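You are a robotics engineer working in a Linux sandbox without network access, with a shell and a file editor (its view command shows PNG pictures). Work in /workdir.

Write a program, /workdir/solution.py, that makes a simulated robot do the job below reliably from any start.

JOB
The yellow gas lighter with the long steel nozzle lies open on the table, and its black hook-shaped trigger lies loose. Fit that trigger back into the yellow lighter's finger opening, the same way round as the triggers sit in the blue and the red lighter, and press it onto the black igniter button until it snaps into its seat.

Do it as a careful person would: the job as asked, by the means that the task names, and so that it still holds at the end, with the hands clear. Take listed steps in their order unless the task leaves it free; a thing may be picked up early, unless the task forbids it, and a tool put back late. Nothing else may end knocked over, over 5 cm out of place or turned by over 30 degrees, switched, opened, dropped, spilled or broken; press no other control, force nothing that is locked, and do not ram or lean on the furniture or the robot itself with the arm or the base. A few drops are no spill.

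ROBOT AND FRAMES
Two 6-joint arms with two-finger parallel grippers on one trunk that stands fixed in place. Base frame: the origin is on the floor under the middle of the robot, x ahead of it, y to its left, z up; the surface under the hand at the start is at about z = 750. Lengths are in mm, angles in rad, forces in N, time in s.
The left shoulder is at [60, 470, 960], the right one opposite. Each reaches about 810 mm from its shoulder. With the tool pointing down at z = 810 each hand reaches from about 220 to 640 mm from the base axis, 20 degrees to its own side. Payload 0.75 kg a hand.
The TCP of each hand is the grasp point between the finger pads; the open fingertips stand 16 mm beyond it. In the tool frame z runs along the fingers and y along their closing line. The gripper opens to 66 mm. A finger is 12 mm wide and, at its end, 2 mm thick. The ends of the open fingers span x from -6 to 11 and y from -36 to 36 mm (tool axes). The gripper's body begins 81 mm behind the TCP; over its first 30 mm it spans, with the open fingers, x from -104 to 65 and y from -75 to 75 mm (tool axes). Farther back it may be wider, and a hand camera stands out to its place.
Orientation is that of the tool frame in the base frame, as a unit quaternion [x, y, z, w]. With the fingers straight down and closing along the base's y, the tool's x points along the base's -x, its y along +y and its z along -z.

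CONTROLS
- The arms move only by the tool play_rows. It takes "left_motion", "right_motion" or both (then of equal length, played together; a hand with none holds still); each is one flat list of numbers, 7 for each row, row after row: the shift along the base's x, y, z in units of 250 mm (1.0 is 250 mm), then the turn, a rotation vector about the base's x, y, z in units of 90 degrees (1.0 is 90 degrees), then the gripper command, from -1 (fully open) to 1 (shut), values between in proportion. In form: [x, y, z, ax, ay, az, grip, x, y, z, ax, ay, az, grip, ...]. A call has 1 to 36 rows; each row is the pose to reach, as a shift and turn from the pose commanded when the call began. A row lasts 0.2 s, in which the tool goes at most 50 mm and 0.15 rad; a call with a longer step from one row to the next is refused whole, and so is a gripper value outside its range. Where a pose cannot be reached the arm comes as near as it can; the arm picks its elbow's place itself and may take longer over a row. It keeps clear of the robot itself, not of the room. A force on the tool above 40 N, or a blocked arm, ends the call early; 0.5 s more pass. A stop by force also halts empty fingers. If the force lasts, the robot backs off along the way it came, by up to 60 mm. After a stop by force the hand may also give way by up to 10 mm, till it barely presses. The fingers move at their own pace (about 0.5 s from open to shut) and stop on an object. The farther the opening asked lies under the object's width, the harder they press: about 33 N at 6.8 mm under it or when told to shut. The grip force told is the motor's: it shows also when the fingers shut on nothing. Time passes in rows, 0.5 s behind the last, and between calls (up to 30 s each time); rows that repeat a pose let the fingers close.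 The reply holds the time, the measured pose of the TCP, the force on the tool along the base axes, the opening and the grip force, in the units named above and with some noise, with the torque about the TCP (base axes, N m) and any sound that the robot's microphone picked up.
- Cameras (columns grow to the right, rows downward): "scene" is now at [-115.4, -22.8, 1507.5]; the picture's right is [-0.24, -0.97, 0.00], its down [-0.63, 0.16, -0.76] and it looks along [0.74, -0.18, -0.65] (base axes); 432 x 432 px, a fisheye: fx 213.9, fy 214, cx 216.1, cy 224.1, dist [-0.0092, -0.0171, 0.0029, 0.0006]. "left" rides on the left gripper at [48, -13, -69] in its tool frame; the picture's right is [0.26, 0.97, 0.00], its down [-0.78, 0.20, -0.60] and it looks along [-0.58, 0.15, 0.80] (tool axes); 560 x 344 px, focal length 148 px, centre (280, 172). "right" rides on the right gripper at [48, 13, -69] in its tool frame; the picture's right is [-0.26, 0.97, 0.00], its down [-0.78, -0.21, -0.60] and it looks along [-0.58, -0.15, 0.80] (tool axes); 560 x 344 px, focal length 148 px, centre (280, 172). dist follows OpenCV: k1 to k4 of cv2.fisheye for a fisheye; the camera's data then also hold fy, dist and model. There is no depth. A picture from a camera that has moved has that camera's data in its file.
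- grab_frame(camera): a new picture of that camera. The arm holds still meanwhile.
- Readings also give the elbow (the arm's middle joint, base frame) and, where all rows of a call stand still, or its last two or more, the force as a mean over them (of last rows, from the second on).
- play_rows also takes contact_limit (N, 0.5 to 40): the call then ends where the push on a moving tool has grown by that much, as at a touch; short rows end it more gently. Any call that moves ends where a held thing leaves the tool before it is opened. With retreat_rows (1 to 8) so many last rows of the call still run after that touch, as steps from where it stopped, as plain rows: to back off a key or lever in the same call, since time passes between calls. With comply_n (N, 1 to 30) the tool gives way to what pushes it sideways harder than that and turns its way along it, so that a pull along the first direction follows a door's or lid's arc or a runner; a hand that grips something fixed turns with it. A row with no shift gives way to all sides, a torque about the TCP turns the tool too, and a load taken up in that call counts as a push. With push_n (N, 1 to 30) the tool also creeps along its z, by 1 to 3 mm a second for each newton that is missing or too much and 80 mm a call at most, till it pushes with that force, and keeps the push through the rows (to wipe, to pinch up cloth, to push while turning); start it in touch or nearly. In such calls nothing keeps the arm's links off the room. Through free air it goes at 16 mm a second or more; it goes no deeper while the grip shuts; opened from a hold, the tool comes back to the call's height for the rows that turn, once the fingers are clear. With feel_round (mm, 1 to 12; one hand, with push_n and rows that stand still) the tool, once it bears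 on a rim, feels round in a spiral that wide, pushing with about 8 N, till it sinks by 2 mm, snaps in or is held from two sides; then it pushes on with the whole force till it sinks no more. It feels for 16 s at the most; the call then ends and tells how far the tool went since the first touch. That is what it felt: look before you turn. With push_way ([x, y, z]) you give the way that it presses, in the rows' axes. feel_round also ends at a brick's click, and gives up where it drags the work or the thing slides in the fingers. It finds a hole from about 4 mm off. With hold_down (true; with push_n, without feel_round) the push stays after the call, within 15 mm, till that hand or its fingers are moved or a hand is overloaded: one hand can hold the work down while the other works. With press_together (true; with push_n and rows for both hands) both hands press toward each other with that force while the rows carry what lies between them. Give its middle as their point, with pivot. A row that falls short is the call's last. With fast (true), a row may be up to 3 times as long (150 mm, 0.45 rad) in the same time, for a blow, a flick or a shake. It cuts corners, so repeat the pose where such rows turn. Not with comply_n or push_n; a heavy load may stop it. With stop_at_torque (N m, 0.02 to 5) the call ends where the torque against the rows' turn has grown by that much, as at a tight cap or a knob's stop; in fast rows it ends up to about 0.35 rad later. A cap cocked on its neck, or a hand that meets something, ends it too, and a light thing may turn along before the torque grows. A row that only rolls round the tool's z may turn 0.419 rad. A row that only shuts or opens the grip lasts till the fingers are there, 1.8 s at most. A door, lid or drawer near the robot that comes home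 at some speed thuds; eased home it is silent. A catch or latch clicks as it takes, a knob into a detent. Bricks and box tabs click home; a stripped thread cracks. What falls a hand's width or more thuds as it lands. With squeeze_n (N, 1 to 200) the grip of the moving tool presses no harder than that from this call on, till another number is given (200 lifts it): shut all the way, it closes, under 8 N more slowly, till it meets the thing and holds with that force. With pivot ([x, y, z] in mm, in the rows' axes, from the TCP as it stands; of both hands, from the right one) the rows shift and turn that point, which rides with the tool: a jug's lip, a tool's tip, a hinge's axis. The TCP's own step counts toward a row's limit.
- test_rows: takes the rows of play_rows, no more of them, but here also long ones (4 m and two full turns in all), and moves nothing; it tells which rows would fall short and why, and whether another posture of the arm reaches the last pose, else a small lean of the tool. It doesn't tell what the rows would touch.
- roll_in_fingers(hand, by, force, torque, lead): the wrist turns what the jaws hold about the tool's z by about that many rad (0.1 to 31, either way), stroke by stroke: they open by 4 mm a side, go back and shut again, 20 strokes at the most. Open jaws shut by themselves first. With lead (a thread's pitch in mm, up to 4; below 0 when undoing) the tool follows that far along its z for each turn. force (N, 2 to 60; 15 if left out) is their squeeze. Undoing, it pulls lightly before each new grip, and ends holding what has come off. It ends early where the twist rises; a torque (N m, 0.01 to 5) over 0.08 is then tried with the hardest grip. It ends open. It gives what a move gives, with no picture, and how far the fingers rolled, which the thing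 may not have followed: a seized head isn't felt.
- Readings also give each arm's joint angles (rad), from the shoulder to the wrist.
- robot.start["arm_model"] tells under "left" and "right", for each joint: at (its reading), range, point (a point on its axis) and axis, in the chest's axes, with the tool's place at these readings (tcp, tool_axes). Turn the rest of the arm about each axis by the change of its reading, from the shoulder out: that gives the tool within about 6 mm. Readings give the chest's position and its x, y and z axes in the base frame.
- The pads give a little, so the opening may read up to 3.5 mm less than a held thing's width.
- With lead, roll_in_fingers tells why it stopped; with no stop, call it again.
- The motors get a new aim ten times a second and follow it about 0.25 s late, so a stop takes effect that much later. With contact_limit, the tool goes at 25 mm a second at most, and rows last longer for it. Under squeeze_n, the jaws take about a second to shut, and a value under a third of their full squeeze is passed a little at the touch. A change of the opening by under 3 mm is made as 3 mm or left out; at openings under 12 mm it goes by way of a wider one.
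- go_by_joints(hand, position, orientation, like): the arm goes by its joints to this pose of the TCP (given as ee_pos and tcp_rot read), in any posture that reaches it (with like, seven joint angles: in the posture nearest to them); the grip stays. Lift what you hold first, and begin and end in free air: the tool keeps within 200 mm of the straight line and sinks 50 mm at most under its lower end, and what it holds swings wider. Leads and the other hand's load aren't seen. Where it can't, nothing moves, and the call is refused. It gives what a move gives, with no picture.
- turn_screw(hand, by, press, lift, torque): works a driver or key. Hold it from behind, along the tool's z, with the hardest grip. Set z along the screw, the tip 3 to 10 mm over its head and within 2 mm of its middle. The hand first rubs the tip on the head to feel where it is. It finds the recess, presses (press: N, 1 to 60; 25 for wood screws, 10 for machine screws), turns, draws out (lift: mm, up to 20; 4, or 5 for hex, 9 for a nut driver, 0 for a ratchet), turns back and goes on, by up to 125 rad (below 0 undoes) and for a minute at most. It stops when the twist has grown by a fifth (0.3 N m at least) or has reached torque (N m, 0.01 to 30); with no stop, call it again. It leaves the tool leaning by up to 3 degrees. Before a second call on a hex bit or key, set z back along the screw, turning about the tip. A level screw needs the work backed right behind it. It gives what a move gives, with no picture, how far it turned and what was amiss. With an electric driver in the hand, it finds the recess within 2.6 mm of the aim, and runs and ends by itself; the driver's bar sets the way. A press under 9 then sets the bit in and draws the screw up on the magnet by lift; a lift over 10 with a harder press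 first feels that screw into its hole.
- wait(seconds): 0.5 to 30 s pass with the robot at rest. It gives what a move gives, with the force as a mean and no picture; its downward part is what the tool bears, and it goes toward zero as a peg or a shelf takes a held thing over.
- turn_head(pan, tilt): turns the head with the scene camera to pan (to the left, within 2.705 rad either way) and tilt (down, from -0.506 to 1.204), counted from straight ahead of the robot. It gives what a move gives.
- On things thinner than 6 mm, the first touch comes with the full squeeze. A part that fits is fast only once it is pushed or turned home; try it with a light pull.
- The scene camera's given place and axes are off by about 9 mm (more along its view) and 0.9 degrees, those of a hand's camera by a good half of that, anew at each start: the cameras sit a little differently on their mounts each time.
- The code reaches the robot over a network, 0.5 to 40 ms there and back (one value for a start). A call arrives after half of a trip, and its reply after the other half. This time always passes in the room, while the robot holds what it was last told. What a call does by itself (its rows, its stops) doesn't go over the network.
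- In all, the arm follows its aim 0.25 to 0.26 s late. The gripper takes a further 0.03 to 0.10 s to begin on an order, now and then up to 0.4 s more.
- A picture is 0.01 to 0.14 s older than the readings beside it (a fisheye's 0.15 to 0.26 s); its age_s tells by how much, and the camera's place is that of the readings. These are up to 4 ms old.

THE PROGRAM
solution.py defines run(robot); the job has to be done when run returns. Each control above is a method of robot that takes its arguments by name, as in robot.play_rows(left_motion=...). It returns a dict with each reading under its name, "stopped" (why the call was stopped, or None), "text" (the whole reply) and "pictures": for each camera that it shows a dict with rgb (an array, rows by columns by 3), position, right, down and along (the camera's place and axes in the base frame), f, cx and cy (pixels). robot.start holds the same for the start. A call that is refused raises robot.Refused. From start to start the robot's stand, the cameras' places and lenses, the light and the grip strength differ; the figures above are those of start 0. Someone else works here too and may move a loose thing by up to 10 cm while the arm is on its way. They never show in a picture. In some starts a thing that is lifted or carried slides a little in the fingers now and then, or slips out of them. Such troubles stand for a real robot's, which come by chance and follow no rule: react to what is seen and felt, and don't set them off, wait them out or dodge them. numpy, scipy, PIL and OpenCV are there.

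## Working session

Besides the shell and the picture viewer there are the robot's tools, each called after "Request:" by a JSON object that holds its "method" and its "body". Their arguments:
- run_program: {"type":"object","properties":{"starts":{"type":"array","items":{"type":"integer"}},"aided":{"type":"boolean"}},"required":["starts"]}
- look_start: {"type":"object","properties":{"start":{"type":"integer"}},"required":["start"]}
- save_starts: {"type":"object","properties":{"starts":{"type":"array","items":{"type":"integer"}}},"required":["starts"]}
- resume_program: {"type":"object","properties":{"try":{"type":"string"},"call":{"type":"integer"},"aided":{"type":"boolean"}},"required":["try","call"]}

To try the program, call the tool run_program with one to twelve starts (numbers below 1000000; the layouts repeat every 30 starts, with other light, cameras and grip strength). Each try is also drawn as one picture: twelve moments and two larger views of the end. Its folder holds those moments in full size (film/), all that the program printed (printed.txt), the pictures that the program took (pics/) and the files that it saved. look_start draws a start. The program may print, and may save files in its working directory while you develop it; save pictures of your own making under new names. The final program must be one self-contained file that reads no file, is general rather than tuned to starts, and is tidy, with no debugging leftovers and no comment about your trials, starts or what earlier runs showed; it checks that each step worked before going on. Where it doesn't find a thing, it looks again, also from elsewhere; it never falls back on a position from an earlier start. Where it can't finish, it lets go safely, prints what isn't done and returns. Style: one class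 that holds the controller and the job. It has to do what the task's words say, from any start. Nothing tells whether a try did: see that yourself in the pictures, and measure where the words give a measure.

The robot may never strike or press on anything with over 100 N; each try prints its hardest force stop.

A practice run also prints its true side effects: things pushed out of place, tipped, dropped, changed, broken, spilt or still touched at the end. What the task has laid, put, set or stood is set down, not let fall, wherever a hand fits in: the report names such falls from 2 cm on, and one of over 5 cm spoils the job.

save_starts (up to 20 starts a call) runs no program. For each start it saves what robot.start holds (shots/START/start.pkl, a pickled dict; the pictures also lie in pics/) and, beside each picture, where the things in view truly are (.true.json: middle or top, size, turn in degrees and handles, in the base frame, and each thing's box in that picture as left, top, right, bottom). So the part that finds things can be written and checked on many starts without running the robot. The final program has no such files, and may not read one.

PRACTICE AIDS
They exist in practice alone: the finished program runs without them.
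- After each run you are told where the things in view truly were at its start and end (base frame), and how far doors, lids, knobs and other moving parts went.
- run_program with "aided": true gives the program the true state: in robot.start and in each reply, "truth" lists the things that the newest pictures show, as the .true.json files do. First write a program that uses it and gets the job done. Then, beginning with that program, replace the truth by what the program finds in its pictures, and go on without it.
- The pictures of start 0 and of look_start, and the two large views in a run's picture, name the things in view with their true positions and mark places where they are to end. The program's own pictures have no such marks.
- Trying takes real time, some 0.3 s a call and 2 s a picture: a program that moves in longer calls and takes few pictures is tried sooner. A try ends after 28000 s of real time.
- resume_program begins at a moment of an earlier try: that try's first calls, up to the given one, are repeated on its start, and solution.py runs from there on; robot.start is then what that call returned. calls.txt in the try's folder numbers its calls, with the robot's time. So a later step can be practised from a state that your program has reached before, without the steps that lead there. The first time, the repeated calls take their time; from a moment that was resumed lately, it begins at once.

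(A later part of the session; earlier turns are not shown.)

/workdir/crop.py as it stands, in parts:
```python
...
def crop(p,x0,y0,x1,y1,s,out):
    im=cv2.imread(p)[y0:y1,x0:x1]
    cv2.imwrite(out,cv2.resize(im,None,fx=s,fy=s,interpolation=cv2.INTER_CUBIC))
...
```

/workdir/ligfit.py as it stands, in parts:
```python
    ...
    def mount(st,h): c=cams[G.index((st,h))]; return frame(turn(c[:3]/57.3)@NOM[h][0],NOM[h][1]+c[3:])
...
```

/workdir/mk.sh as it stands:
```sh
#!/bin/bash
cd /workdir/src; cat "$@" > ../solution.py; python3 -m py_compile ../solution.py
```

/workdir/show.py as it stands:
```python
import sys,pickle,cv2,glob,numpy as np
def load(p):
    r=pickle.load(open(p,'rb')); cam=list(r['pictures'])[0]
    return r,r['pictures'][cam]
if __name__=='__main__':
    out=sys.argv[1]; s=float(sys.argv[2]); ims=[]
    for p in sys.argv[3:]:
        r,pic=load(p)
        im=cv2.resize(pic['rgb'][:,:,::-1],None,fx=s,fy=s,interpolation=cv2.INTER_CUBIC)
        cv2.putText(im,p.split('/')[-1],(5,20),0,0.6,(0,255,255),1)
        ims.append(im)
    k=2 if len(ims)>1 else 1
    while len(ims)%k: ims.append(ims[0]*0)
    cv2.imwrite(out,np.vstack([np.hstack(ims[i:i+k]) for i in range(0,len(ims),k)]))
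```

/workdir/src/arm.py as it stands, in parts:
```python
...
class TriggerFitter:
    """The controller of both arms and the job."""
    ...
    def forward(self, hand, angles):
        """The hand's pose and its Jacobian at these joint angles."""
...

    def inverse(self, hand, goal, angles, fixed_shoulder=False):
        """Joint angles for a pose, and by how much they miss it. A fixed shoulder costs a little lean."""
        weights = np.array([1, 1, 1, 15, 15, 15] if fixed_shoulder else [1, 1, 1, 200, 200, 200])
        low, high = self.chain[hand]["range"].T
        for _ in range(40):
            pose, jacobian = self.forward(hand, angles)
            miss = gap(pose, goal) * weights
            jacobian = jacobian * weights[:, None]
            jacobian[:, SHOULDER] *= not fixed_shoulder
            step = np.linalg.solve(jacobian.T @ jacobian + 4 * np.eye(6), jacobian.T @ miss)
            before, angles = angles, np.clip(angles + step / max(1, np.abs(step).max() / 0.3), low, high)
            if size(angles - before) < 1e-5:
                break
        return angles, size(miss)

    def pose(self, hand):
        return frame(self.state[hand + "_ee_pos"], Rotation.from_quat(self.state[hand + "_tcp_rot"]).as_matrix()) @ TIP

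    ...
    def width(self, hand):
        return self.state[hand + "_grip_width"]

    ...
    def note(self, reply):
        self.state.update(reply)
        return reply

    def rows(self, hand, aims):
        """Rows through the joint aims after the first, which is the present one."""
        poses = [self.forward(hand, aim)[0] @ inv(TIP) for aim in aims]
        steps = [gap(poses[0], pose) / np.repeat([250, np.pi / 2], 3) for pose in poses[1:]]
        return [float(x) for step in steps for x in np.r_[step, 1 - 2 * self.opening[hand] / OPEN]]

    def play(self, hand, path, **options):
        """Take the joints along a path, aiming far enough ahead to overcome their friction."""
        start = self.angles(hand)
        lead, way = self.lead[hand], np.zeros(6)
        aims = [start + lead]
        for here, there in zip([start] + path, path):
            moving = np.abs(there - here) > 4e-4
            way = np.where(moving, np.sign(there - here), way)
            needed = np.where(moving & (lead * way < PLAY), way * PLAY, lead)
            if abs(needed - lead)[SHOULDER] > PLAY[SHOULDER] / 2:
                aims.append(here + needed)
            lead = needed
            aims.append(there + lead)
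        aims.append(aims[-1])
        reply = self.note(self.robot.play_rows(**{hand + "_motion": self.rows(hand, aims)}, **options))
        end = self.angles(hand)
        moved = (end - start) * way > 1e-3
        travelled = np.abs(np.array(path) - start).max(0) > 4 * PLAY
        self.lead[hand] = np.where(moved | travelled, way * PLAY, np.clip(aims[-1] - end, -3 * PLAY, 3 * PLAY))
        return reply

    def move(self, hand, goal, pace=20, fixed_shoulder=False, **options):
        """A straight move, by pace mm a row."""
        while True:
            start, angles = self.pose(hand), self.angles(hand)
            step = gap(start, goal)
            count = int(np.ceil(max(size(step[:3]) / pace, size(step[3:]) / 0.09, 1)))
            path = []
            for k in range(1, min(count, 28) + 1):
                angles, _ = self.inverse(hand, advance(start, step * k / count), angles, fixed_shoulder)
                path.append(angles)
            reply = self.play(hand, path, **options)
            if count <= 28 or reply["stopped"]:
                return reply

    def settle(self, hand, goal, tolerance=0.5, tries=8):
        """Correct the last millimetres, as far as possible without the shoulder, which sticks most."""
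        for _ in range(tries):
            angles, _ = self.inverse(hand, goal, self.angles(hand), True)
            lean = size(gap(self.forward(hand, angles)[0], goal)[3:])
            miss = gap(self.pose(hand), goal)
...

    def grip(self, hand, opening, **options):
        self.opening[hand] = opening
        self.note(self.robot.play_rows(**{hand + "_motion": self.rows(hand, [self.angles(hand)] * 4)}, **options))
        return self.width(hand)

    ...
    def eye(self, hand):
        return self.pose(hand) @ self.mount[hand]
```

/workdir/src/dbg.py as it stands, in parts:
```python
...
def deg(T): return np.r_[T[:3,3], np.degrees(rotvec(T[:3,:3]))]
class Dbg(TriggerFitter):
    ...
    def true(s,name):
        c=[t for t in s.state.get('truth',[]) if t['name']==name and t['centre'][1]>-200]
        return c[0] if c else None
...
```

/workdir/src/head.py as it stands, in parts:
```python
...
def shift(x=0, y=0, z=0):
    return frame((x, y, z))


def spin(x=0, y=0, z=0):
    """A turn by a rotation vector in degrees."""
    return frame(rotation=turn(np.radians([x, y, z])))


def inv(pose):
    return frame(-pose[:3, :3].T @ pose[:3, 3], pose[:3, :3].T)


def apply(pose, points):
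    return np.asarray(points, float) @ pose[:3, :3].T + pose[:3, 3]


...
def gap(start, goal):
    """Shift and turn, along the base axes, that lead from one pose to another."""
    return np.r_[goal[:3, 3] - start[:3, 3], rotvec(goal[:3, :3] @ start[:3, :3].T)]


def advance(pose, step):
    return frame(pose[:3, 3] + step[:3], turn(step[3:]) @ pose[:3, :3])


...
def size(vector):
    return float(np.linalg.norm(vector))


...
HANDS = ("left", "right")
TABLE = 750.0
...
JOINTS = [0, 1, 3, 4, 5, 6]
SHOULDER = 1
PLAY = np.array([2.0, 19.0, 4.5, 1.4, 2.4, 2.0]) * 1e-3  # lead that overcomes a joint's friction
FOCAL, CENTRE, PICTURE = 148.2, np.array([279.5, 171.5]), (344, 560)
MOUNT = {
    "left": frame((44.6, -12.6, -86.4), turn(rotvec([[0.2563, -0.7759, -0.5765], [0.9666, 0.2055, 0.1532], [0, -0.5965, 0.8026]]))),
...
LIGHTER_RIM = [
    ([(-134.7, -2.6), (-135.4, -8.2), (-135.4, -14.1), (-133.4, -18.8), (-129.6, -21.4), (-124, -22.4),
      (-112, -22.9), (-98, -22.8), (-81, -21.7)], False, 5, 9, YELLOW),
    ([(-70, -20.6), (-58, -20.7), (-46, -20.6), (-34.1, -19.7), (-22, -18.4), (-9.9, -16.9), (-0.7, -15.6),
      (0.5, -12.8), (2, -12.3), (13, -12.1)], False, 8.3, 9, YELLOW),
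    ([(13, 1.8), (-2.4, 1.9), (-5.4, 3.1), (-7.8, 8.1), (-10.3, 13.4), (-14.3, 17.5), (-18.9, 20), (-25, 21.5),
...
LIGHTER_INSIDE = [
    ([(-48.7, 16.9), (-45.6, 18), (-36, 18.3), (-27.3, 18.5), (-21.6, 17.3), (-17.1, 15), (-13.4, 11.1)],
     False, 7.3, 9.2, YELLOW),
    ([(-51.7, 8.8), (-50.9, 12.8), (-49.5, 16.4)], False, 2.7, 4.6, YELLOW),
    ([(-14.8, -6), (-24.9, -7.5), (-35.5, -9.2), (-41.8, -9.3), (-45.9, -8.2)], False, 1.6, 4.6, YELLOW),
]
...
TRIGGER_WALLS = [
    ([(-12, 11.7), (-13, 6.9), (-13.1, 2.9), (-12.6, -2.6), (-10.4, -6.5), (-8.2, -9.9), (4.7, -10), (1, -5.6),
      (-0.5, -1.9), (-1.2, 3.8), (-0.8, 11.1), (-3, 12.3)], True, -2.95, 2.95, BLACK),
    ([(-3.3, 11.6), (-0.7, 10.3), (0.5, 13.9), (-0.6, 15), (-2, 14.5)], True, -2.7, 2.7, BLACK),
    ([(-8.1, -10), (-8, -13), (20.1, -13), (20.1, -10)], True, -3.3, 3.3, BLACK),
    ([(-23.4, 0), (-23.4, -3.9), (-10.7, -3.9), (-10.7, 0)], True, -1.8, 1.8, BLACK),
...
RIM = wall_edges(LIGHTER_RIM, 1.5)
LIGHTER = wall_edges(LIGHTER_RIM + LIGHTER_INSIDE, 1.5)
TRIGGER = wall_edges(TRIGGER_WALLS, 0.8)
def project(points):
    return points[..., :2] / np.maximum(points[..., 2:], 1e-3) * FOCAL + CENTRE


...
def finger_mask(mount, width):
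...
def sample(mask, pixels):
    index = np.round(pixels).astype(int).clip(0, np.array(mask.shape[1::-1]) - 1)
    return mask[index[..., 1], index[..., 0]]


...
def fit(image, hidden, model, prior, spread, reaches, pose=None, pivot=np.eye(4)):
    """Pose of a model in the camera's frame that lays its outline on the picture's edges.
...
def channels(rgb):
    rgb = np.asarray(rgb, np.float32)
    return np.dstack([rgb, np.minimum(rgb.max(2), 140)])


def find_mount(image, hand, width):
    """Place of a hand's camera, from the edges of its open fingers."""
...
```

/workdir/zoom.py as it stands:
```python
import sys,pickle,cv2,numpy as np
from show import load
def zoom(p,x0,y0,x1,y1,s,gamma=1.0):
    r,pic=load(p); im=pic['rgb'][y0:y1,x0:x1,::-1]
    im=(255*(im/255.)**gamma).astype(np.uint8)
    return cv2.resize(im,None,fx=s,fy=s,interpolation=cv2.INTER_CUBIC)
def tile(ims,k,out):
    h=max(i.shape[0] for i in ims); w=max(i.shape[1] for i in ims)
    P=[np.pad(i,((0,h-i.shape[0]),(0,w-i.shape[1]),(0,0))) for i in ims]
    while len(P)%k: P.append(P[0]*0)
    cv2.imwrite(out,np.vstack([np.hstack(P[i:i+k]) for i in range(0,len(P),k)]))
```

```bash
cd /workdir; head -c 9000 runs/007_start0/printed.txt; rm -f v/a.png; cat > sv.py <<'E'
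import sys,pickle,cv2,numpy as np,glob
from zoom import tile
def show(paths,s=1.5,k=2,out='v/a.png',crop=None,gamma=.7):
    ims=[]
    for p in paths:
        v=pickle.load(open(p,'rb')); im=(255*(v['rgb'][:,:,::-1]/255)**gamma).astype(np.uint8)
        if crop: im=im[crop[1]:crop[3],crop[0]:crop[2]]
        im=cv2.resize(im,None,fx=s,fy=s,interpolation=cv2.INTER_CUBIC); cv2.putText(im,p.split('/')[-1][:-4]+' c%d'%v['call'],(5,18),0,.6,(0,0,255),2); ims.append(im)
    tile(ims,k,out)
if __name__=='__main__':
    run=sorted(glob.glob(f'runs/{sys.argv[1]}*'))[0]; s=float(sys.argv[2]); k=int(sys.argv[3]); crop=None if sys.argv[4]=='-' else eval(sys.argv[4])
    show([glob.glob(f'{run}/view_{int(n):03d}*')[0] for n in sys.argv[5:]],s,k,crop=crop)
E
python3 sv.py 007 1.6 1 - 1 2
```

```text
left 0.96875 [-2.17 -0.08  3.7   0.02  0.08  0.02]
right 0.9895833333333334 [0.99 2.91 1.53 0.37 0.54 0.49]
  7 long left [383.8   19.32 795.85] err [ -1.2    6.32 -14.15] [ 2.06  0.69 -0.34] F [-4.4  6.2  2.8] w 65.9 lead [ 2.  19.  -4.5 -1.4  2.4  2. ]
  8   k0 left [384.13  12.94 806.78] err [-0.87 -0.06 -3.22] [1.6  1.26 0.34] F [-14.7  20.7  -0.4] w 65.9 lead [ 1.4  8.8 -4.5  1.4  2.4  2. ]
  9   k0 left [384.57  13.09 805.71] err [-0.43  0.09 -4.29] [ 0.23  0.11 -0.34] F [ 10.  -14.7  -5.2] w 65.9 lead [ -2.7 -19.    4.5  -1.4  -2.4  -2. ]
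 10   k0 left [384.7   12.91 811.92] err [-0.3  -0.09  1.92] [ 0.34  0.34 -0.23] F [-3.   3.1 -7. ] w 65.9 lead [ -2.5 -18.9  -4.5   1.4   2.4   6. ]
 11   k0 left [386.    12.99 810.7 ] err [ 1.   -0.01  0.7 ] [0.34 0.   0.23] F [  8.8 -12.8  -3.6] w 65.9 lead [ -2.2 -18.5   4.5  -1.4  -2.4   2. ]
 12   k0 left [385.77  12.98 810.91] err [ 0.77 -0.02  0.91] [0.34 0.11 0.34] F [ 12.3 -18.7  -2.8] w 65.9 lead [ -2.  -17.2   4.5   3.7  -1.8  -6. ]
 13   k0 left [385.03  13.07 809.31] err [ 0.03  0.07 -0.69] [0.23 0.23 0.  ] F [ 17.  -23.6  -2.8] w 65.9 lead [ -1.5 -16.8   4.5   1.4  -2.4  -2. ]
 14   k1 left [384.5   12.56 812.12] err [-0.81 -0.11  0.52] [0.23 0.34 0.11] F [-3.1  3.4 -6.9] w 65.9 lead [ -1.7 -16.8  -4.5  -4.2   2.4   1.9]
 15   k1 left [385.43  11.69 811.91] err [ 0.12 -0.98  0.31] [-0.    0.23  0.11] F [ 16.1 -22.5  -1.5] w 65.9 lead [ -1.4 -15.5   4.5  -4.2  -2.4   2. ]
 16   k1 left [385.67  14.37 811.31] err [ 0.35  1.7  -0.29] [0.57 0.11 0.  ] F [ 5.4 -7.9 -4.5] w 65.9 lead [ -0.6 -15.5   4.5  -1.4   2.4   2.4]
 17   k1 left [386.5  11.4 814.2] err [ 1.19 -1.27  2.6 ] [0. 0. 0.] F [-5.2  6.4 -5.2] w 65.9 lead [  2.3 -15.8  -4.5   1.4  -6.9   3.1]
 18   k1 left [386.53  11.13 814.29] err [ 1.22 -1.54  2.69] [-0.23 -0.11 -0.  ] F [ 12.6 -15.8  -1.9] w 65.9 lead [  2.7 -14.8   4.5   0.4  -2.4   3.9]
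 19   k1 left [384.23  13.6  809.31] err [-1.08  0.93 -2.29] [0.34 0.23 0.  ] F [ 15.1 -20.3  -2.3] w 65.9 lead [  2.5 -13.7   4.5  -2.3  -2.4   4.4]
 20   k2 left [384.77  12.1  811.01] err [-0.5   0.44  0.1 ] [0.   0.11 0.  ] F [-4.6  6.6 -6. ] w 65.9 lead [  2.9 -14.1  -4.5  -3.8  -6.5   2. ]
 21   k2 left [384.8   11.97 809.6 ] err [-0.46  0.31 -1.3 ] [-0.11  0.   -0.  ] F [ 4.2 -4.7 -4.5] w 65.9 lead [  2.9 -13.6   4.5  -4.2  -2.4   2.3]
 22   k2 left [385.4  11.2 814.3] err [ 0.14 -0.46  3.4 ] [0. 0. 0.] F [-6.6  9.3 -4.7] w 65.9 lead [  2.9 -13.8  -4.5  -4.2   2.4   2.5]
 23   k2 left [385.33  11.33 810.89] err [ 0.07 -0.33 -0.01] [-0.23 -0.11 -0.  ] F [ 13.2 -16.7  -0.9] w 65.9 lead [  3.1 -12.6   4.5  -4.2  -2.4   2.7]
 24   k3 left [387.9  15.5 806.1] err [-0.36  0.13 -2.14] [0. 0. 0.] F [ 14.1 -20.7  -1.3] w 65.9 lead [ -2.  -12.5   4.5  -4.2  -2.4  -2. ]
 25   k3 left [388.4  15.2 809.3] err [ 0.14 -0.17  1.06] [0. 0. 0.] F [-6.   6.  -5.7] w 65.9 lead [ -2.2 -12.7  -4.5  -1.4   2.4  -2.7]
 26   k3 left [388.2   15.57 807.5 ] err [-0.06  0.2  -0.74] [-0.11  0.   -0.  ] F [ 13.9 -19.3  -1.6] w 65.9 lead [ -2.2 -11.6   4.5   1.5  -2.4  -3.3]
 27   k3 left [388.17  15.63 808.51] err [-0.09  0.27  0.27] [0.11 0.11 0.  ] F [-5.9  8.1 -5.2] w 65.9 lead [ -2.2 -12.3  -4.5   1.9   2.4  -3.9]
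 28   k4 left [383.07  12.13 809.41] err [ 1.23  0.69 -0.7 ] [0.11 0.11 0.  ] F [ 2.8 -1.6 -5.2] w 65.9 lead [  2.  -11.1  -9.6   1.9   2.4   2. ]
 29   k4 left [381.37  10.83 810.71] err [-0.47 -0.61  0.6 ] [0.11 0.11 0.  ] F [-5.4  7.8 -5.6] w 65.9 lead [  2.  -10.4  -4.5   2.1   2.4   2. ]
 30   k4 left [381.8   10.63 810.9 ] err [-0.04 -0.81  0.8 ] [0.11 0.   0.  ] F [ 10.6 -16.3  -1.5] w 65.9 lead [ -3.2 -10.2   6.6   2.9  -2.4  -3.6]
 31   k4 left [381.67  11.29 809.81] err [-0.17 -0.15 -0.3 ] [-0.    0.11  0.11] F [ 5.  -8.4 -4. ] w 65.9 lead [-2.  -9.9  4.5  1.4 -2.4 -5.3]
 33 down20 left [384.2   14.29 791.6 ] err [-0.8   1.29  1.6 ] [-0.    0.    0.11] F [ 0.1 -1.4  4.1] w 65.9 lead [-2.  19.   4.5  0.6 -2.4 -2. ]
 34 up20 left [386.67  14.   805.31] err [ 1.67  1.   -4.69] [0.69 0.11 0.  ] F [-1.5  2.1 -7.3] w 65.9 lead [ -0.9 -36.9  -4.5  -1.4   2.4  -2.6]
 35 down20 left [384.    15.07 784.92] err [-1.    2.07 -5.08] [ 0.57  0.34 -0.11] F [ 3.3 -4.5  4.7] w 65.9 lead [-0.6 19.   4.5  1.4 -2.4 -2. ]
 37 long left [300.93 106.53 819.69] err [ 0.93 -1.47  9.69] [-0.57 -0.11 -0.  ] F [ 10.8 -14.4  -4.4] w 65.9 lead [  2.  -19.    4.5  -4.2  -2.4   2. ]
 38   k0 left [298.6  108.63 809.58] err [-1.4   0.63 -0.42] [-0.23 -0.34  0.11] F [ 2.8 -2.   6.5] w 65.9 lead [ 2.  19.   4.5 -1.4 -2.4  2. ]
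 39   k0 left [298.67 108.46 807.69] err [-1.33  0.46 -2.31] [-0.11 -0.23  0.11] F [-8.9 11.6  1.1] w 65.9 lead [-5.1 12.8 -4.5  4.  -5.6 -6. ]
 40   k0 left [299.2  109.45 808.6 ] err [-0.8   1.45 -1.4 ] [0.23 0.   0.23] F [-8.  10.7  0.3] w 65.9 lead [-2.  12.5 -4.5  4.2  2.4 -6. ]
 41   k0 left [300.3  107.92 810.42] err [ 0.3  -0.08  0.42] [ 0.    0.34 -0.34] F [-8.9 11.9  0.6] w 65.9 lead [-2.  11.6 -4.5  1.4  2.4 -2. ]
 42   k0 left [300.33 108.29 809.29] err [ 0.33  0.29 -0.71] [-0.   -0.11  0.23] F [-0.4  3.1  0.9] w 65.9 lead [ 2.  11.9  4.5 -1.4 -2.4  2. ]
 43   k0 left [299.27 108.7  809.71] err [-0.73  0.7  -0.29] [0.34 0.11 0.  ] F [-6.4 11.4  0.2] w 65.9 lead [ 0.2 11.6 -4.5  4.2  2.4 -6. ]
 44   k1 left [294.87 106.03 807.71] err [ 0.68 -1.42  0.82] [-0.23  0.11 -0.  ] F [ 3.6 -4.4  4.5] w 65.9 lead [ 2.  12.5  4.5  1.4 -2.4  2. ]
 45   k1 left [293.57 107.77 806.31] err [-0.62  0.31 -0.58] [0.23 0.11 0.  ] F [ 5.7 -4.3  2.8] w 65.9 lead [ 2.  12.2  4.5 -1.4  2.9  2. ]
 46   k1 left [293.73 107.63 807.91] err [-0.45  0.18  1.03] [0.46 0.23 0.  ] F [-7.5 12.8  1.3] w 65.9 lead [-2.8 12.2 -4.5  2.1  2.4 -3.2]
 47   k1 left [294.53 106.57 805.89] err [ 0.35 -0.89 -0.99] [-0.11 -0.11 -0.  ] F [ 2.7 -4.9  3.3] w 65.9 lead [-3.4 11.7  4.5  2.8 -2.4 -4.3]
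 48   k1 left [292.93 109.   806.23] err [-1.25  1.55 -0.65] [0.34 0.57 0.  ] F [-7.9 10.8 -0.5] w 65.9 lead [-2.  11.1 -4.5  1.4  2.4 -2. ]
 49   k1 left [294.4  108.29 806.82] err [ 0.21  0.84 -0.06] [0.34 0.34 0.11] F [-5.2  9.9  1.1] w 65.9 lead [ 4.5 11.2 -4.5 -1.4 -2.4  2. ]
 50   k2 left [297.53 106.99 808.19] err [-0.64  0.35 -1.02] [-0.   -0.11  0.11] F [-6.5  9.   0.1] w 65.9 lead [-2.  10.8 -4.5 -1.4  6.6 -6. ]
 51   k2 left [299.07 105.33 809.99] err [ 0.9  -1.31  0.78] [-0.23 -0.23  0.11] F [-8.7 11.  -0.6] w 65.9 lead [-2.7 10.8 -4.5  3.6  2.4 -6. ]
 52   k2 left [297.63 107.76 809.81] err [-0.54  1.12  0.6 ] [ 0.46  0.23 -0.46] F [-3.4  2.8  2.6] w 65.9 lead [-3.1 10.3  7.5  4.2  2.4 -2. ]
 53   k2 left [298.83 106.09 809.79] err [ 0.66 -0.55  0.58] [-0.   -0.11  0.23] F [-0.7 -1.   3.9] w 65.9 lead [-3.5 10.4  9.8  4.2 -2.4  2. ]
 54   k2 left [299.7  105.53 809.7 ] err [ 1.53 -1.11  0.49] [-0.57  0.   -0.  ] F [ 0.2 -1.1  3.6] w 65.9 lead [ 0.  10.7  4.5  1.4 -2.4 -2. ]
 55   k2 left [298.9  107.7  808.48] err [ 0.73  1.06 -0.73] [ 0.34 -0.34  0.  ] F [ 2.8 -1.7  2.2] w 65.9 lead [ 2.   9.8  4.5 -1.4  2.4  2. ]
 56   k3 left [299.33 110.53 808.73] err [-1.69 -0.07 -0.94] [0.46 0.57 0.  ] F [-6.7  8.4  0.1] w 65.9 lead [-2.  10.  -8.6  1.4  2.4 -2. ]
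 57   k3 left [301.03 111.03 809.83] err [0.01 0.43 0.16] [0.46 0.57 0.  ] F [-8.8  9.5 -1.2] w 65.9 lead [-2.  10.  -4.5 -4.2  2.4  6. ]
 58   k3 left [301.97 110.73 810.13] err [0.94 0.13 0.45] [0.46 0.46 0.  ] F [ 2.1 -1.4  2.4] w 65.9 lead [ 4.8 10.2  5.8 -1.4 -2.4  2. ]
 59   k3 left [302.   110.   809.82] err [ 0.97 -0.61  0.14] [0.34 0.34 0.  ] F [ 3.2 -3.9  3. ] w 65.9 lead [ 2.   9.7  7.5 -2.8 -2.4  2. ]
 60   k3 left [300.73 110.16 809.61] err [-0.3  -0.45 -0.06] [0.57 0.23 0.11] F [ 2.2 -1.3  1.9] w 65.9 lead [ 2.   9.2  7.9 -1.4  2.4  2. ]
 61   k3 left [300.6  110.36 811.22] err [-0.43 -0.25  1.54] [0.92 0.34 0.11] F [-4.4  5.7  1.2] w 65.9 lead [-4.7  9.1 -4.5  4.2  2.4 -6. ]
 62   k4 left [303.63 105.59 810.97] err [ 0.22 -0.74  0.1 ] [-0.34 -0.46  0.11] F [ 0.9 -3.2  3. ] w 65.9 lead [-6.   8.9  5.2  4.2 -2.4 -6. ]
 63   k4 left [303.   106.72 811.  ] err [-0.42  0.38  0.12] [-0.34  0.   -0.34] F [-4.1  2.2  1.3] w 65.9 lead [-2.   9.   5.3  1.4  2.4 -2. ]
 64   k4 left [303.87 106.63 810.79] err [ 0.45  0.29 -0.09] [-0.23 -0.23  0.11] F [-0.1  2.3  3.2] w 65.9 lead [ 3.   8.6  5.4 -1.4 -2.4  2. ]
 65   k4 left [303.9  106.13 810.78] err [ 0.48 -0.21 -0.1 ] [-0.23 -0.34  0.11] F [-2.7  6.4  0.4] w 65.9 lead [ 3.3  8.6 -5.   2.7  5.4 -4.2]
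 66   k4 left [303.5  105.87 810.98] err [ 0.08 -0.47  0.1 ] [-0.46 -0.34 -0.  ] F [-1.4  3.1  0.3] w 65.9 lead [ 2.4  9.  -5.6  3.6  7.2 -6. ]
 67   k4 left [303.2  105.77 811.  ] err [-0.22 -0.57  0.12] [-0.46  0.   -0.  ] F [-4.6  4.4 -0.5] w 65.9 lead [-2.   8.6 -4.6  1.4  2.4 -2. ]
 69 down20 left [300.63 109.33 788.39] err [ 0.63  1.33 -1.61] [ 0.11 -0.11  0.  ] F [-0.7  2.3  2.5] w 65.9 lead [ 2.  19.   4.5 -1.4 -2.4  2. ]
 70 up20 left [298.2  108.05 809.52] err [-1.8   0.05 -0.48] [0.23 0.34 0.34] F [-1.2  0.4 -9.3] w 65.9 lead [  2.  -19.   -4.5   1.4   2.4   2. ]
 71 down20 left [300.63 107.8  791.39] err
```

View /workdir/v/a.png

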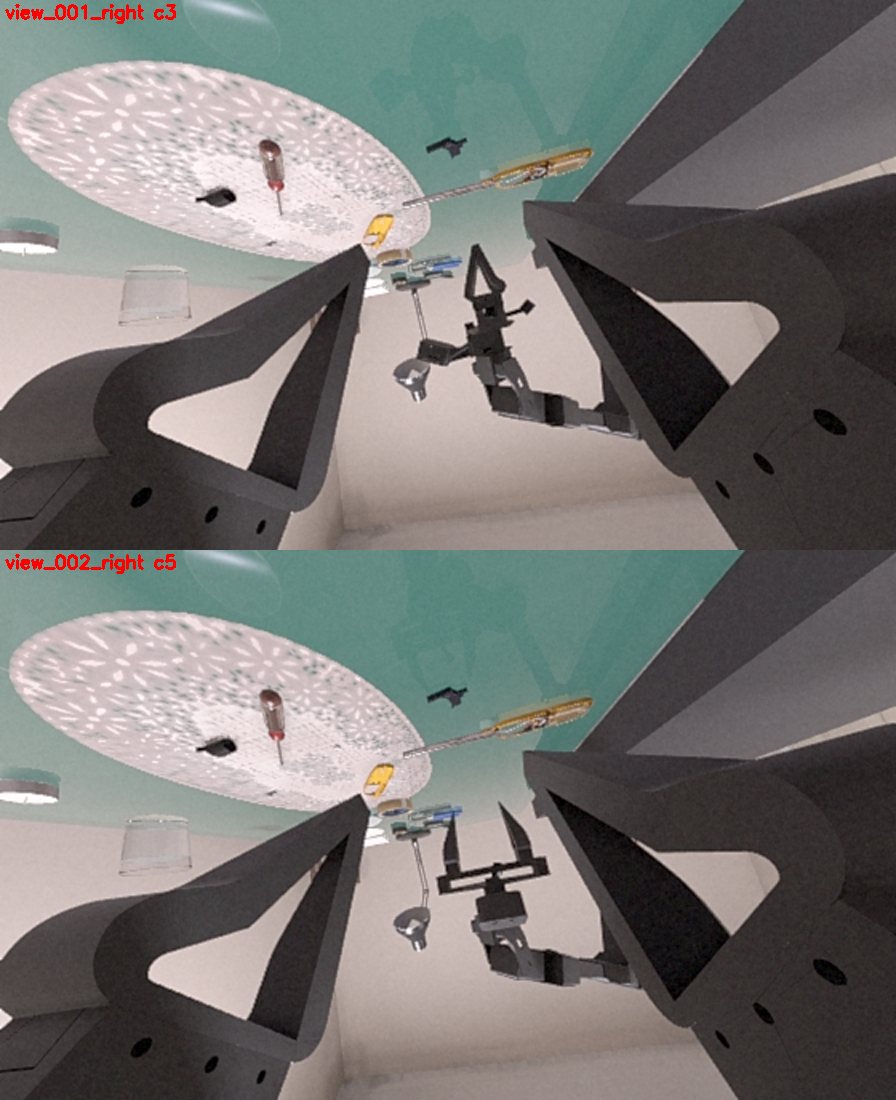

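```bash
cd /workdir/src && python3 - <<'E'
s=open('head.py').read()
s=s.replace('''SHOULDER = 1
''','''SHOULDER = 1
ALL_JOINTS = (1, 1, 1, 1, 1, 1)
JOINT_SETS = ((0, 0, 0, 1, 1, 1), (0, 0, 1, 1, 1, 1), (1, 0, 1, 1, 1, 1), ALL_JOINTS)  # from fine to coarse
''')
s=s.replace("PLAY = np.array([2.0, 19.0, 4.5, 1.4, 2.4, 2.0])","PLAY = np.array([1.8, 19.0, 4.0, 1.2, 1.8, 2.0])")
s+='''def plan_view(layer, hidden, eye, height, pitch):
    """A layer of the picture laid on the plane at this height above the table, and the corner of that map."""
    corner = eye[:2, 3] + eye[:2, 2] * (eye[2, 3] - TABLE) * 0.5
    radius = np.clip(1.6 * (eye[2, 3] - TABLE), 200, 420)
    corner = corner - radius
    x, y = np.meshgrid(*(start + np.arange(0, 2 * radius, pitch) for start in corner))
    seen = apply(inv(eye), np.dstack([x, y, np.full_like(x, TABLE + height)]))
    pixels = project(seen).astype(np.float32)
    valid = (seen[..., 2] > 10) & (np.abs(pixels - CENTRE) < CENTRE).all(2) & (sample(hidden, pixels) == 0)
    plan = cv2.remap(layer.astype(np.float32), pixels[..., 0], pixels[..., 1], cv2.INTER_LINEAR)
    return np.where(valid, plan, 0).astype(np.float32), corner


def candidates(layer, hidden, eye, shape, height, pitch, count=3):
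    """Poses on the table at which a shape fits the bright parts of a layer best.

    shape is a list of (polygon, filled), drawn in order about its own origin.
    """
    plan, corner = plan_view(layer, hidden, eye, height, pitch)
    half = int(max(np.linalg.norm(polygon, axis=1).max() for polygon, _ in shape) / pitch) + 6
    yaws = np.arange(0, 360, 7.5)
    best, best_yaw = np.full(plan.shape, -1, np.float32), np.zeros(plan.shape)
    for yaw in yaws:
        inside = np.zeros((2 * half + 1, 2 * half + 1), np.uint8)
        for polygon, filled in shape:
            corners = np.array(polygon) @ spin(z=yaw)[:2, :2].T / pitch + half
            cv2.fillPoly(inside, [np.round(corners * 16).astype(np.int32)], 255 * filled, cv2.LINE_AA, 4)
        inside = inside / np.float32(255)
        around = cv2.dilate(inside, np.ones((7, 7))) - inside
        score = cv2.filter2D(plan, -1, inside / inside.sum() - around / around.sum(), borderType=cv2.BORDER_CONSTANT)
        best_yaw[score > best] = yaw
        best = np.maximum(best, score)
    found = []
    for _ in range(count):
        row, column = np.unravel_index(best.argmax(), best.shape)
        if best[row, column] < 0.25:
            break
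        found.append(shift(*(corner + pitch * np.array([column, row])), TABLE) @ spin(z=best_yaw[row, column]))
        cv2.circle(best, (int(column), int(row)), half // 2, -1, -1)
    return found


def darkness(image):
    brightness = image[..., :3].max(2)
    return np.clip(2.5 - 4 * brightness / np.percentile(brightness, 70), 0, 1)


def yellowness(image):
    red, green, blue = image[..., 0], image[..., 1], image[..., 2]
    return np.clip((np.minimum(red, green + 0.25 * red) - blue) / (red + 20) * 4 - 0.4, 0, 1) * (red > green)


LIGHTER_MIDDLE = shift(-62, 0, 0)
LIGHTER_SHAPE = [(apply(inv(LIGHTER_MIDDLE), np.c_[polygon, np.zeros(len(polygon))])[:, :2], filled) for polygon, filled in
                 ((sum((wall[0] for wall in LIGHTER_RIM[:3]), []), True), (sum((wall[0] for wall in LIGHTER_INSIDE[::-1]), []), False))]
TRIGGER_SHAPE = [(np.array(wall[0]), True) for wall in TRIGGER_WALLS]
LIGHTER_PIVOT = shift(-40, 0, 9)


def fit_lighter(image, hidden, eye, guess, rough=True):
    prior = inv(eye) @ guess
    pose = prior
    if rough:
        pose, _, _ = fit(image, hidden, RIM, prior, (10, 10, 4, 0.5, 0.5, 5), (10, 7, 5, 4), pivot=LIGHTER_PIVOT)
    pose, share, count = fit(image, hidden, LIGHTER, prior, (10, 10, 10, 2.3, 2.3, 4), (4, 3, 2, 2, 1.5), pose, LIGHTER_PIVOT)
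    return eye @ pose, share, count


def fit_trigger(image, hidden, eye, guess, spread=(6, 6, 6, 2, 2, 8)):
    pose, share, count = fit(image, hidden, TRIGGER, inv(eye) @ guess, spread, (4, 3, 3, 2, 2, 1.5, 1.5))
    return eye @ pose, share, count


'''
open('head.py','w').write(s)
s=open('arm.py').read()
a=s.index('    def inverse('); b=s.index('    def pose(')
s=s[:a]+'''    def inverse(self, hand, goal, angles, free=ALL_JOINTS):
        """Joint angles for a pose, and what they leave of the way. With few joints free, the place comes first."""
        weights = np.repeat([1, 200 if all(free) else 8], 3)
        low, high = self.chain[hand]["range"].T
        for _ in range(40):
            pose, jacobian = self.forward(hand, angles)
            miss = gap(pose, goal)
            jacobian = jacobian * weights[:, None] * free
            step = np.linalg.solve(jacobian.T @ jacobian + 4 * np.eye(6), jacobian.T @ (miss * weights))
            before, angles = angles, np.clip(angles + step / max(1, np.abs(step).max() / 0.3), low, high)
            if size(angles - before) < 1e-5:
                break
        return angles, miss

'''+s[b:]
a=s.index('    def play('); b=s.index('    def grip(')
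s=s[:a]+'''    def play(self, hand, path, **options):
        """Take the joints along a path, aiming far enough ahead to overcome their friction.

        The aim of a joint that is to rest is eased back, so that it doesn't creep on.
        """
        start = self.angles(hand)
        lead, way = self.lead[hand], np.zeros(6)
        aims = [start + lead]
        resting = np.abs(np.array(path) - start).max(0) < 4e-4
        for here, there in zip([start] + path, path):
            moving = np.abs(there - here) > 2e-4
            way = np.where(moving & ~resting, np.sign(there - here), way)
            needed = np.where(resting, np.clip(lead, -0.4 * PLAY, 0.4 * PLAY), np.where(lead * way < PLAY, way * PLAY, lead))
            if abs(needed - lead)[SHOULDER] > PLAY[SHOULDER]:
                aims.append(here + needed)
            lead = needed
            aims.append(there + lead)
        aims.append(aims[-1])
        reply = self.note(self.robot.play_rows(**{hand + "_motion": self.rows(hand, aims)}, **options))
        end = self.angles(hand)
        lead = aims[-1] - end
        slid = ((end - start) * way > 1.5e-3) | (np.abs(np.array(path) - start).max(0) > 4 * PLAY)
        self.lead[hand] = np.where(slid, way * np.clip(lead * way, 0.3 * PLAY, PLAY), np.clip(lead, -3 * PLAY, 3 * PLAY))
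        return reply

    def move(self, hand, goal, pace=20, free=ALL_JOINTS, **options):
        """A straight move, by pace mm a row."""
        while True:
            start, angles = self.pose(hand), self.angles(hand)
            step = gap(start, goal)
            count = int(np.ceil(max(size(step[:3]) / pace, size(step[3:]) / 0.09, 1)))
            path = []
            for k in range(1, min(count, 28) + 1):
                angles, _ = self.inverse(hand, advance(start, step * k / count), angles, free)
                path.append(angles)
            reply = self.play(hand, path, **options)
            if count <= 28 or reply["stopped"]:
                return reply

    def settle(self, hand, goal, tolerance=(0.4, 0.7), tries=8):
        """Correct the last millimetres with as few joints as will do: the wrist sticks least, the shoulder most."""
        def within(miss, share):
            return size(miss[:2]) < share * tolerance[0] and abs(miss[2]) < tolerance[1] and size(miss[3:]) < share * 0.04

        for _ in range(tries):
            if within(gap(self.pose(hand), goal), 1):
                return True
            free = next(free for free in JOINT_SETS
                        if all(free) or within(self.inverse(hand, goal, self.angles(hand), free)[1], 0.8))
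            self.move(hand, goal, 4, free)
        return within(gap(self.pose(hand), goal), 1)

'''+s[b:]
s+='''    def hidden(self, hand):
        return finger_mask(self.mount[hand], self.width(hand))

'''
open('arm.py','w').write(s)
E
../mk.sh head.py arm.py dbg.py; cd ..; cat > t2.py <<'E'
import pickle,time,json,sys
from solution import *
for s in range(0,30):
    d=pickle.load(open(f'shots/{s}/start.pkl','rb'))
    class R: start=d
    c=TriggerFitter(R)
    tr={t['name']:t for h in ('left','right','scene') for t in json.load(open(f'shots/{s}/pics/000_{h}.true.json'))['things'] if t['centre'][1]>-200}
    for h in HANDS:
        im=channels(d['pictures'][h]['rgb']); c.mount[h],_=find_mount(im,h,66); eye=c.eye(h); hid=c.hidden(h); t=time.time()
        out=f'{s} {h[0]} {eye[:3,3].round()} '
        for g in candidates(yellowness(im),hid,eye,LIGHTER_SHAPE,7,3):
            T,sh,n=fit_lighter(im,hid,eye,g@inv(LIGHTER_MIDDLE)); out+=f' L{(T[:2,3]-tr["gas lighter"]["centre"][:2]).round()} {deg(T)[5]:.0f} {sh:.2f}/{n}'
        for g in candidates(darkness(im),hid,eye,TRIGGER_SHAPE,5,1.5):
            T,sh,n=fit_trigger(im,hid,eye,g@shift(z=4)); out+=f' T{(T[:2,3]-tr["lighter trigger"]["centre"][:2]).round()} {deg(T)[5]:.0f} {sh:.2f}/{n}'
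        print(out,'%.1fs'%(time.time()-t))
E
python3 t2.py
```

```text
0 l [ 346.  289. 1076.]  T[-10.  -8.] 11 1.00/171 T[-21. -14.] -103 0.25/34 T[-25.   5.] 145 0.25/44 1.4s
0 r [ 303.  -54. 1073.]  L[-119.   -6.] 173 0.60/64 L[ 8. -9.] -2 0.84/206 T[248. -37.] 85 0.42/75 T[-239. -374.] 146 0.16/13 T[-240. -390.] 149 0.12/13 1.3s
1 l [ 293.  105. 1062.]  L[ 2. 16.] 1 0.83/199 L[240. 142.] 49 0.33/118 L[139. -11.] -127 0.30/58 T[-272.  473.] -4 0.20/25 T[-286.  591.] 114 0.13/10 T[-275.  494.] -49 0.03/4 1.4s
1 r [ 354. -176. 1028.]  T[234. -30.] -83 0.49/87 T[ 236. -326.] 38 0.47/67 T[225. -15.] 142 0.44/59 1.2s
2 l [ 321.  238. 1025.]  L[164.  28.] -127 0.75/125 L[231. 190.] 76 0.18/62 L[-141.    1.] -178 0.55/58 T[203. 356.] 148 0.44/73 T[-114.   82.] -91 0.45/77 T[217. 340.] -37 0.45/74 1.3s
2 r [ 293.  -52. 1045.]  L[16. -6.] -2 0.85/234 L[-168.   -2.] 172 0.47/54 L[31.  1.] 3 0.54/151 T[ 248. -285.] -162 0.45/65 T[-272. -288.] 148 0.19/16 T[277. -31.] 86 0.43/75 1.4s
3 l [ 325.  189. 1110.]  L[245. 161.] 50 0.46/161 L[142.   7.] -125 0.56/68 L[10. 23.] 3 0.93/242 T[14. 25.] 15 1.00/102 T[-1. 33.] 130 0.37/45 T[ 1. 19.] -114 0.30/43 1.4s
3 r [ 281. -102. 1055.]  L[-7.  7.] -7 0.86/207 L[-171.   65.] 154 0.15/16 L[-124.  -81.] -106 0.06/21 T[212. -47.] -96 0.55/96 T[-120.  125.] -100 0.54/93 T[-307. -425.] -68 0.30/32 1.6s
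4 l [ 311.  198. 1092.]  L[251. 143.] 47 0.45/158 L[137.   0.] -132 0.25/67 L[-128.   28.] 177 0.53/59 T[-1. 20.] 11 1.00/183 T[-14.  14.] -115 0.27/46 T[-17.  29.] 140 0.32/57 1.3s
4 r [ 291.  -96. 1064.]  L[ 18. -15.] -5 0.83/186 L[-117.   -7.] 169 0.60/63 T[-248. -480.] -36 0.09/13 T[ 11. -14.] 7 0.99/160 T[ 218. -285.] 48 0.41/72 1.3s
5 l [ 292.   78. 1099.]  L[-4. -8.] -1 0.92/296 L[-190.  -20.] -175 0.45/58 L[137. -38.] -127 0.39/66 T[ -4. -16.] 11 1.00/177 T[-17. -23.] -118 0.34/60 T[-19.  -9.] 137 0.38/65 1.4s
5 r [ 339. -169. 1065.]  L[-123.   -5.] 175 0.54/58 L[ 2. -3.] -0 0.85/169 T[251. -36.] -88 0.45/81 T[ 227. -348.] -152 0.44/64 T[ 229. -252.] 46 0.57/101 1.3s
6 l [ 344.  281. 1073.]  L[175.  25.] -132 0.71/84 L[-121.    6.] 175 0.65/66 L[286. 162.] 41 0.20/67 T[  6. -19.] 11 1.00/169 T[ -8. -28.] -120 0.28/46 T[ -9. -10.] 124 0.19/30 1.7s
6 r [239. -35. 994.]  L[ 12. -21.] -8 0.95/100 L[-166.    3.] 166 0.30/53 T[-250.  -43.] 152 0.15/13 T[-252.  -54.] 119 0.20/23 T[-246.  -68.] -56 0.16/20 1.4s
7 l [ 332.  162. 1066.]  L[149.  11.] -129 0.74/124 L[240. 135.] 46 0.39/129 L[-147.   11.] 175 0.52/56 T[-4. -5.] 11 1.00/181 T[-18.   1.] 140 0.34/57 T[-16. -14.] -118 0.27/46 1.5s
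7 r [ 340. -152. 1006.]  L[ 156. -373.] 144 0.27/63 L[ 299. -487.] -44 0.36/55 T[-6. -4.] 12 0.98/166 T[-25.  -6.] 143 0.34/59 T[ 295. -413.] 74 0.53/75 1.4s
8 l [ 382.  291. 1062.]  L[131. -42.] -128 0.19/55 L[162. 143.] 89 0.07/21 L[240. 120.] 47 0.42/69 1.2s
8 r [231. -38. 987.]  L[-2.  9.] -3 0.74/155 L[-156.   20.] 171 0.39/50 L[-112.  -88.] -105 0.04/14 T[-239. -166.] 148 0.16/14 T[-239. -183.] 149 0.11/15 T[-238. -151.] 124 0.07/6 1.1s
9 l [ 298.   72. 1063.]  L[ 2. -4.] -2 1.00/264 L[254. 114.] 47 0.47/166 L[148. -30.] -131 0.41/78 T[-258.  384.] -6 0.19/23 T[-265.  589.] -128 0.11/11 T[-256.  370.] -45 0.09/10 1.2s
9 r [ 325. -222. 1009.]  T[8. 7.] 8 1.00/140 T[258. -42.] -89 0.36/61 T[ 225. -344.] 30 0.36/51 1.1s
10 l [ 372.  306. 1106.]  L[-87.  17.] 178 0.53/71 L[52.  9.] -5 0.36/103 T[11. -3.] 11 0.98/177 T[-3. -7.] -117 0.24/40 T[-5.  9.] 142 0.32/53 1.1s
10 r [ 360.  -93. 1012.]  T[-17.  12.] 10 1.00/171 T[217. -31.] -88 0.48/85 T[ 184. -228.] 53 0.46/81 1.1s
11 l [ 278.  115. 1060.]  L[-4. 16.] -1 0.89/292 L[233. 136.] 47 0.47/165 L[121. -10.] -131 0.31/61 T[-270.  350.] -5 0.18/22 T[-2. 11.] 12 0.99/149 T[-270.  365.] -3 0.15/21 1.2s
11 r [ 269. -146. 1106.]  L[-4. -4.] -3 0.88/236 L[-189.    4.] 174 0.36/45 L[ 122. -362.] 144 0.26/76 T[ 205. -254.] 48 0.46/83 T[-291. -277.] 145 0.23/20 T[234. -44.] -98 0.54/98 1.2s
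12 l [ 309.  209. 1107.]  L[147. -12.] -127 0.43/68 L[256. 138.] 46 0.41/133 L[17. 14.] -1 0.80/227 T[13.  8.] 12 1.00/179 T[-2.  3.] -119 0.30/52 T[-3. 18.] 133 0.29/49 1.2s
12 r [ 230.  -32. 1005.]  L[ 11. -27.] -5 0.80/220 L[-172.  -12.] 169 0.42/56 L[ 12. -27.] -4 0.78/213 T[-224.  -94.] 145 0.13/15 T[-235. -126.] 155 0.07/6 T[-234. -109.] 154 0.08/6 1.2s
13 l [ 336.  130. 1036.]  L[-125.   15.] 176 0.56/72 L[149.  22.] -132 0.52/88 L[15. 10.] -4 0.49/139 T[-8.  2.] 11 1.00/178 T[-23.  11.] 139 0.28/47 T[-18.  -6.] -105 0.20/32 1.4s
13 r [ 388. -225. 1032.]  T[5. 2.] 11 1.00/173 T[ 166. -257.] 5 0.81/135 T[-6. -2.] -118 0.27/48 1.2s
14 l [ 338.  244. 1067.]  L[-120.  -24.] -177 0.53/59 L[ 31. -13.] 3 0.47/100 L[181.  34.] -125 0.68/138 T[202. 353.] 145 0.50/82 T[-103.   58.] -88 0.58/92 T[-115.   72.] 160 0.36/57 1.3s
14 r [ 235.  -36. 1034.]  L[  1. -25.] -9 0.96/183 L[-189.    4.] 164 0.28/56 T[199. -83.] -94 0.60/103 T[ 165. -279.] 50 0.52/81 T[-264.  -81.] -80 0.18/27 1.3s
15 l [ 279.  126. 1093.]  L[  7. -12.] -5 0.86/227 L[-176.    4.] 171 0.32/63 L[223. 311.] 93 0.24/66 T[-250.  262.] -56 0.05/7 T[-331.  563.] -75 0.00/0 T[-255.  277.] -42 0.09/11 1.6s
15 r [ 347. -122. 1030.]  L[-123.  -18.] 176 0.53/52 L[ 13. -15.] -3 0.55/134 T[ 224. -266.] 45 0.56/96 T[ 212. -277.] -154 0.45/70 T[238. -39.] 86 0.46/81 1.3s
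16 l [ 312.  266. 1101.]  L[-117.    3.] 174 0.45/45 T[ -4. -20.] 11 0.99/180 T[-17. -31.] -115 0.22/36 T[-19. -15.] 141 0.31/53 1.3s
16 r [ 306.  -48. 1027.]  T[253. -33.] -89 0.48/86 T[ 214. -244.] 46 0.53/93 T[ 214. -261.] -53 0.47/76 1.2s
17 l [ 291.   95. 1083.]  L[-15.  -4.] 1 0.90/254 L[129. -36.] -126 0.59/80 L[213. 130.] 55 0.44/157 T[-11. -13.] 12 0.99/173 T[-25.  -8.] 138 0.39/66 T[-24. -22.] -117 0.27/46 1.2s
17 r [ 404. -292. 1070.]  L[ 253. -408.] -4 0.86/305 L[  69. -409.] -179 0.21/74 T[-4. 20.] 11 0.99/171 T[ 281. -412.] -73 0.65/100 T[-19.  30.] 137 0.21/36 1.4s
18 l [ 320.  188. 1041.]  L[9. 8.] -1 0.94/223 L[260. 128.] 47 0.41/145 L[153. -15.] -132 0.45/90 T[-260.  512.] -1 0.19/20 T[-270.  527.] 117 0.10/6 T[-270.  501.] 167 0.13/10 1.5s
18 r [ 294.  -92. 1091.]  L[ 21. -14.] -6 0.89/231 L[-165.    3.] 167 0.47/53 L[27. -8.] -3 0.69/190 T[ 163. -286.] 1 0.85/134 T[262. -70.] -129 0.44/71 T[ 233. -377.] 29 0.45/73 1.5s
19 l [ 336.  139. 1039.]  L[244. 133.] 46 0.39/130 L[137. -16.] -131 0.57/65 L[7. 8.] -1 0.98/252 T[6. 2.] 11 1.00/181 T[-10.  12.] 137 0.32/54 T[-9. -4.] -117 0.20/34 1.5s
19 r [ 327. -167. 1013.]  L[97. 16.] -7 0.25/61 L[-102.   42.] 166 0.56/62 T[11.  3.] 2 0.99/151 T[239. -74.] -97 0.46/81 T[3. 1.] -124 0.34/58 1.5s
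20 l [ 286.   98. 1067.]  L[6. 7.] 2 0.88/238 L[235. 141.] 50 0.47/166 L[142. -12.] -127 0.44/80 T[216. 371.] 159 0.51/85 T[-273.  437.] -0 0.18/23 T[-284.  426.] 166 0.20/16 1.5s
20 r [ 301. -215. 1036.]  L[-189. -512.] 96 0.12/38 L[-178. -725.] -94 0.51/56 L[ 254. -389.] 1 0.81/240 T[ 305. -410.] -41 0.79/122 T[-265. -373.] 124 0.07/7 T[ 248. -312.] 36 0.46/72 1.6s
21 l [ 365.  218. 1048.]  L[161.  17.] -134 0.55/93 L[257. 128.] 47 0.37/113 L[160. 290.] 121 0.13/26 T[-10. -10.] 10 0.99/181 T[-21. -25.] -118 0.28/48 T[-23.  -9.] 137 0.23/39 1.6s
21 r [ 243.  -28. 1103.]  L[-2. -6.] 2 0.87/220 L[-186.  -22.] -176 0.17/40 L[-2. -6.] 2 0.87/220 T[-247.   -6.] -123 0.19/33 T[259. -27.] -85 0.52/95 T[-247.    7.] 124 0.13/23 1.5s
22 l [ 319.  177. 1081.]  L[1. 8.] -3 0.91/261 L[-163.   17.] 175 0.34/38 L[170.  35.] -140 0.79/137 T[-4. -3.] 8 1.00/178 T[-248.  472.] -58 0.05/6 T[-19.   7.] 135 0.34/58 1.5s
22 r [ 348. -142. 1021.]  T[ 211. -343.] -156 0.47/76 T[231. -42.] -89 0.49/86 T[ 227. -335.] -9 0.31/47 1.3s
23 l [ 351.  132. 1025.]  L[247. 146.] 49 0.44/154 L[139.  -1.] -133 0.44/70 L[-109.   11.] -180 0.54/67 T[ 9. 10.] 14 0.99/177 T[-5.  5.] -115 0.29/49 T[-6. 19.] 128 0.25/42 1.4s
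23 r [ 409. -253. 1023.]  L[ 139. -403.] 175 0.40/105 L[ 268. -404.] -0 0.66/198 T[-18.  -1.] 16 1.00/171 T[ 313. -414.] -57 0.80/129 T[-30.  -9.] -114 0.28/48 1.5s
24 l [ 313.  205. 1055.]  L[213. 159.] 55 0.40/143 L[126.  -5.] -127 0.42/77 L[-3.  9.] 5 0.94/232 T[6. 9.] 19 1.00/116 T[-7.  1.] -112 0.31/47 T[-10.  15.] 144 0.28/41 1.6s
24 r [ 293.  -97. 1052.]  L[  1. -15.] -2 0.76/172 L[-146.  -20.] 174 0.47/69 T[-284. -376.] 150 0.15/13 T[-286. -390.] 120 0.08/9 T[-282. -361.] 128 0.10/8 1.5s
25 l [ 345.  137. 1023.]  L[248. 124.] 46 0.44/153 L[135. -18.] -130 0.52/65 L[-133.   19.] 175 0.55/60 T[-3.  3.] 11 1.00/175 T[-19.  12.] 138 0.31/52 T[-17.  -4.] -120 0.29/49 1.3s
25 r [ 287.  -92. 1106.]  L[-4. -1.] 2 0.90/277 L[-189.  -11.] 177 0.49/55 L[9. 4.] 5 0.60/192 T[ 341. -409.] 90 0.63/98 T[-264. -200.] 152 0.20/18 T[ 339. -420.] -137 0.53/68 1.2s
26 l [ 356.  103. 1006.]  L[245. 118.] -75 0.22/77 L[186. 312.] 110 0.25/37 L[163.  29.] -134 0.59/150 T[-2. -4.] 10 0.99/176 T[-18.  -7.] -123 0.28/48 T[-17.   4.] 137 0.31/51 1.3s
26 r [ 324. -175. 1046.]  L[ -3. -13.] -2 0.82/195 L[ -4. -13.] -3 0.82/195 1.1s
27 l [ 365.  257. 1097.]  L[-118.   47.] 170 0.64/70 L[25. 25.] -8 0.54/149 L[158.  37.] -139 0.46/83 T[-246.  668.] 141 0.20/16 T[-240.  653.] -85 0.22/18 T[-229.  665.] 21 0.15/22 1.2s
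27 r [ 234.  -37. 1018.]  L[ 10. -20.] -2 0.96/177 L[-176.  -17.] 174 0.26/61 T[-246.   -3.] 144 0.16/18 T[-240.  -29.] -123 0.19/32 T[-276. -112.] 154 0.04/5 1.2s
28 l [ 283.  118. 1076.]  L[-17.   3.] -6 0.92/290 L[230. 107.] 46 0.44/156 L[127. -36.] -135 0.49/98 T[-27.  -5.] 7 0.99/174 T[-264.  334.] -53 0.04/5 T[-42.   4.] 134 0.31/53 1.3s
28 r [ 278. -108. 1074.]  L[-1. 11.] -1 0.88/247 L[-186.   10.] 173 0.57/60 L[-192. -709.] -90 0.16/44 T[ 299. -411.] -61 0.74/89 T[-275. -237.] 151 0.19/16 T[260. -18.] -103 0.53/93 1.2s
29 l [ 289.  114. 1048.]  L[8. 0.] -3 0.91/268 L[265. 114.] 46 0.41/146 L[151. -28.] -131 0.34/86 T[-251.  341.] -5 0.16/21 T[-256.  585.] 116 0.09/8 T[-243.  580.] -2 0.13/17 1.3s
29 r [ 360. -108. 1026.]  L[-111.  -12.] 177 0.62/60 L[27. -2.] 1 0.44/96 T[271. -45.] -99 0.41/73 T[ 235. -284.] -159 0.48/76 T[ 257. -278.] -6 0.60/90 1.2s
```

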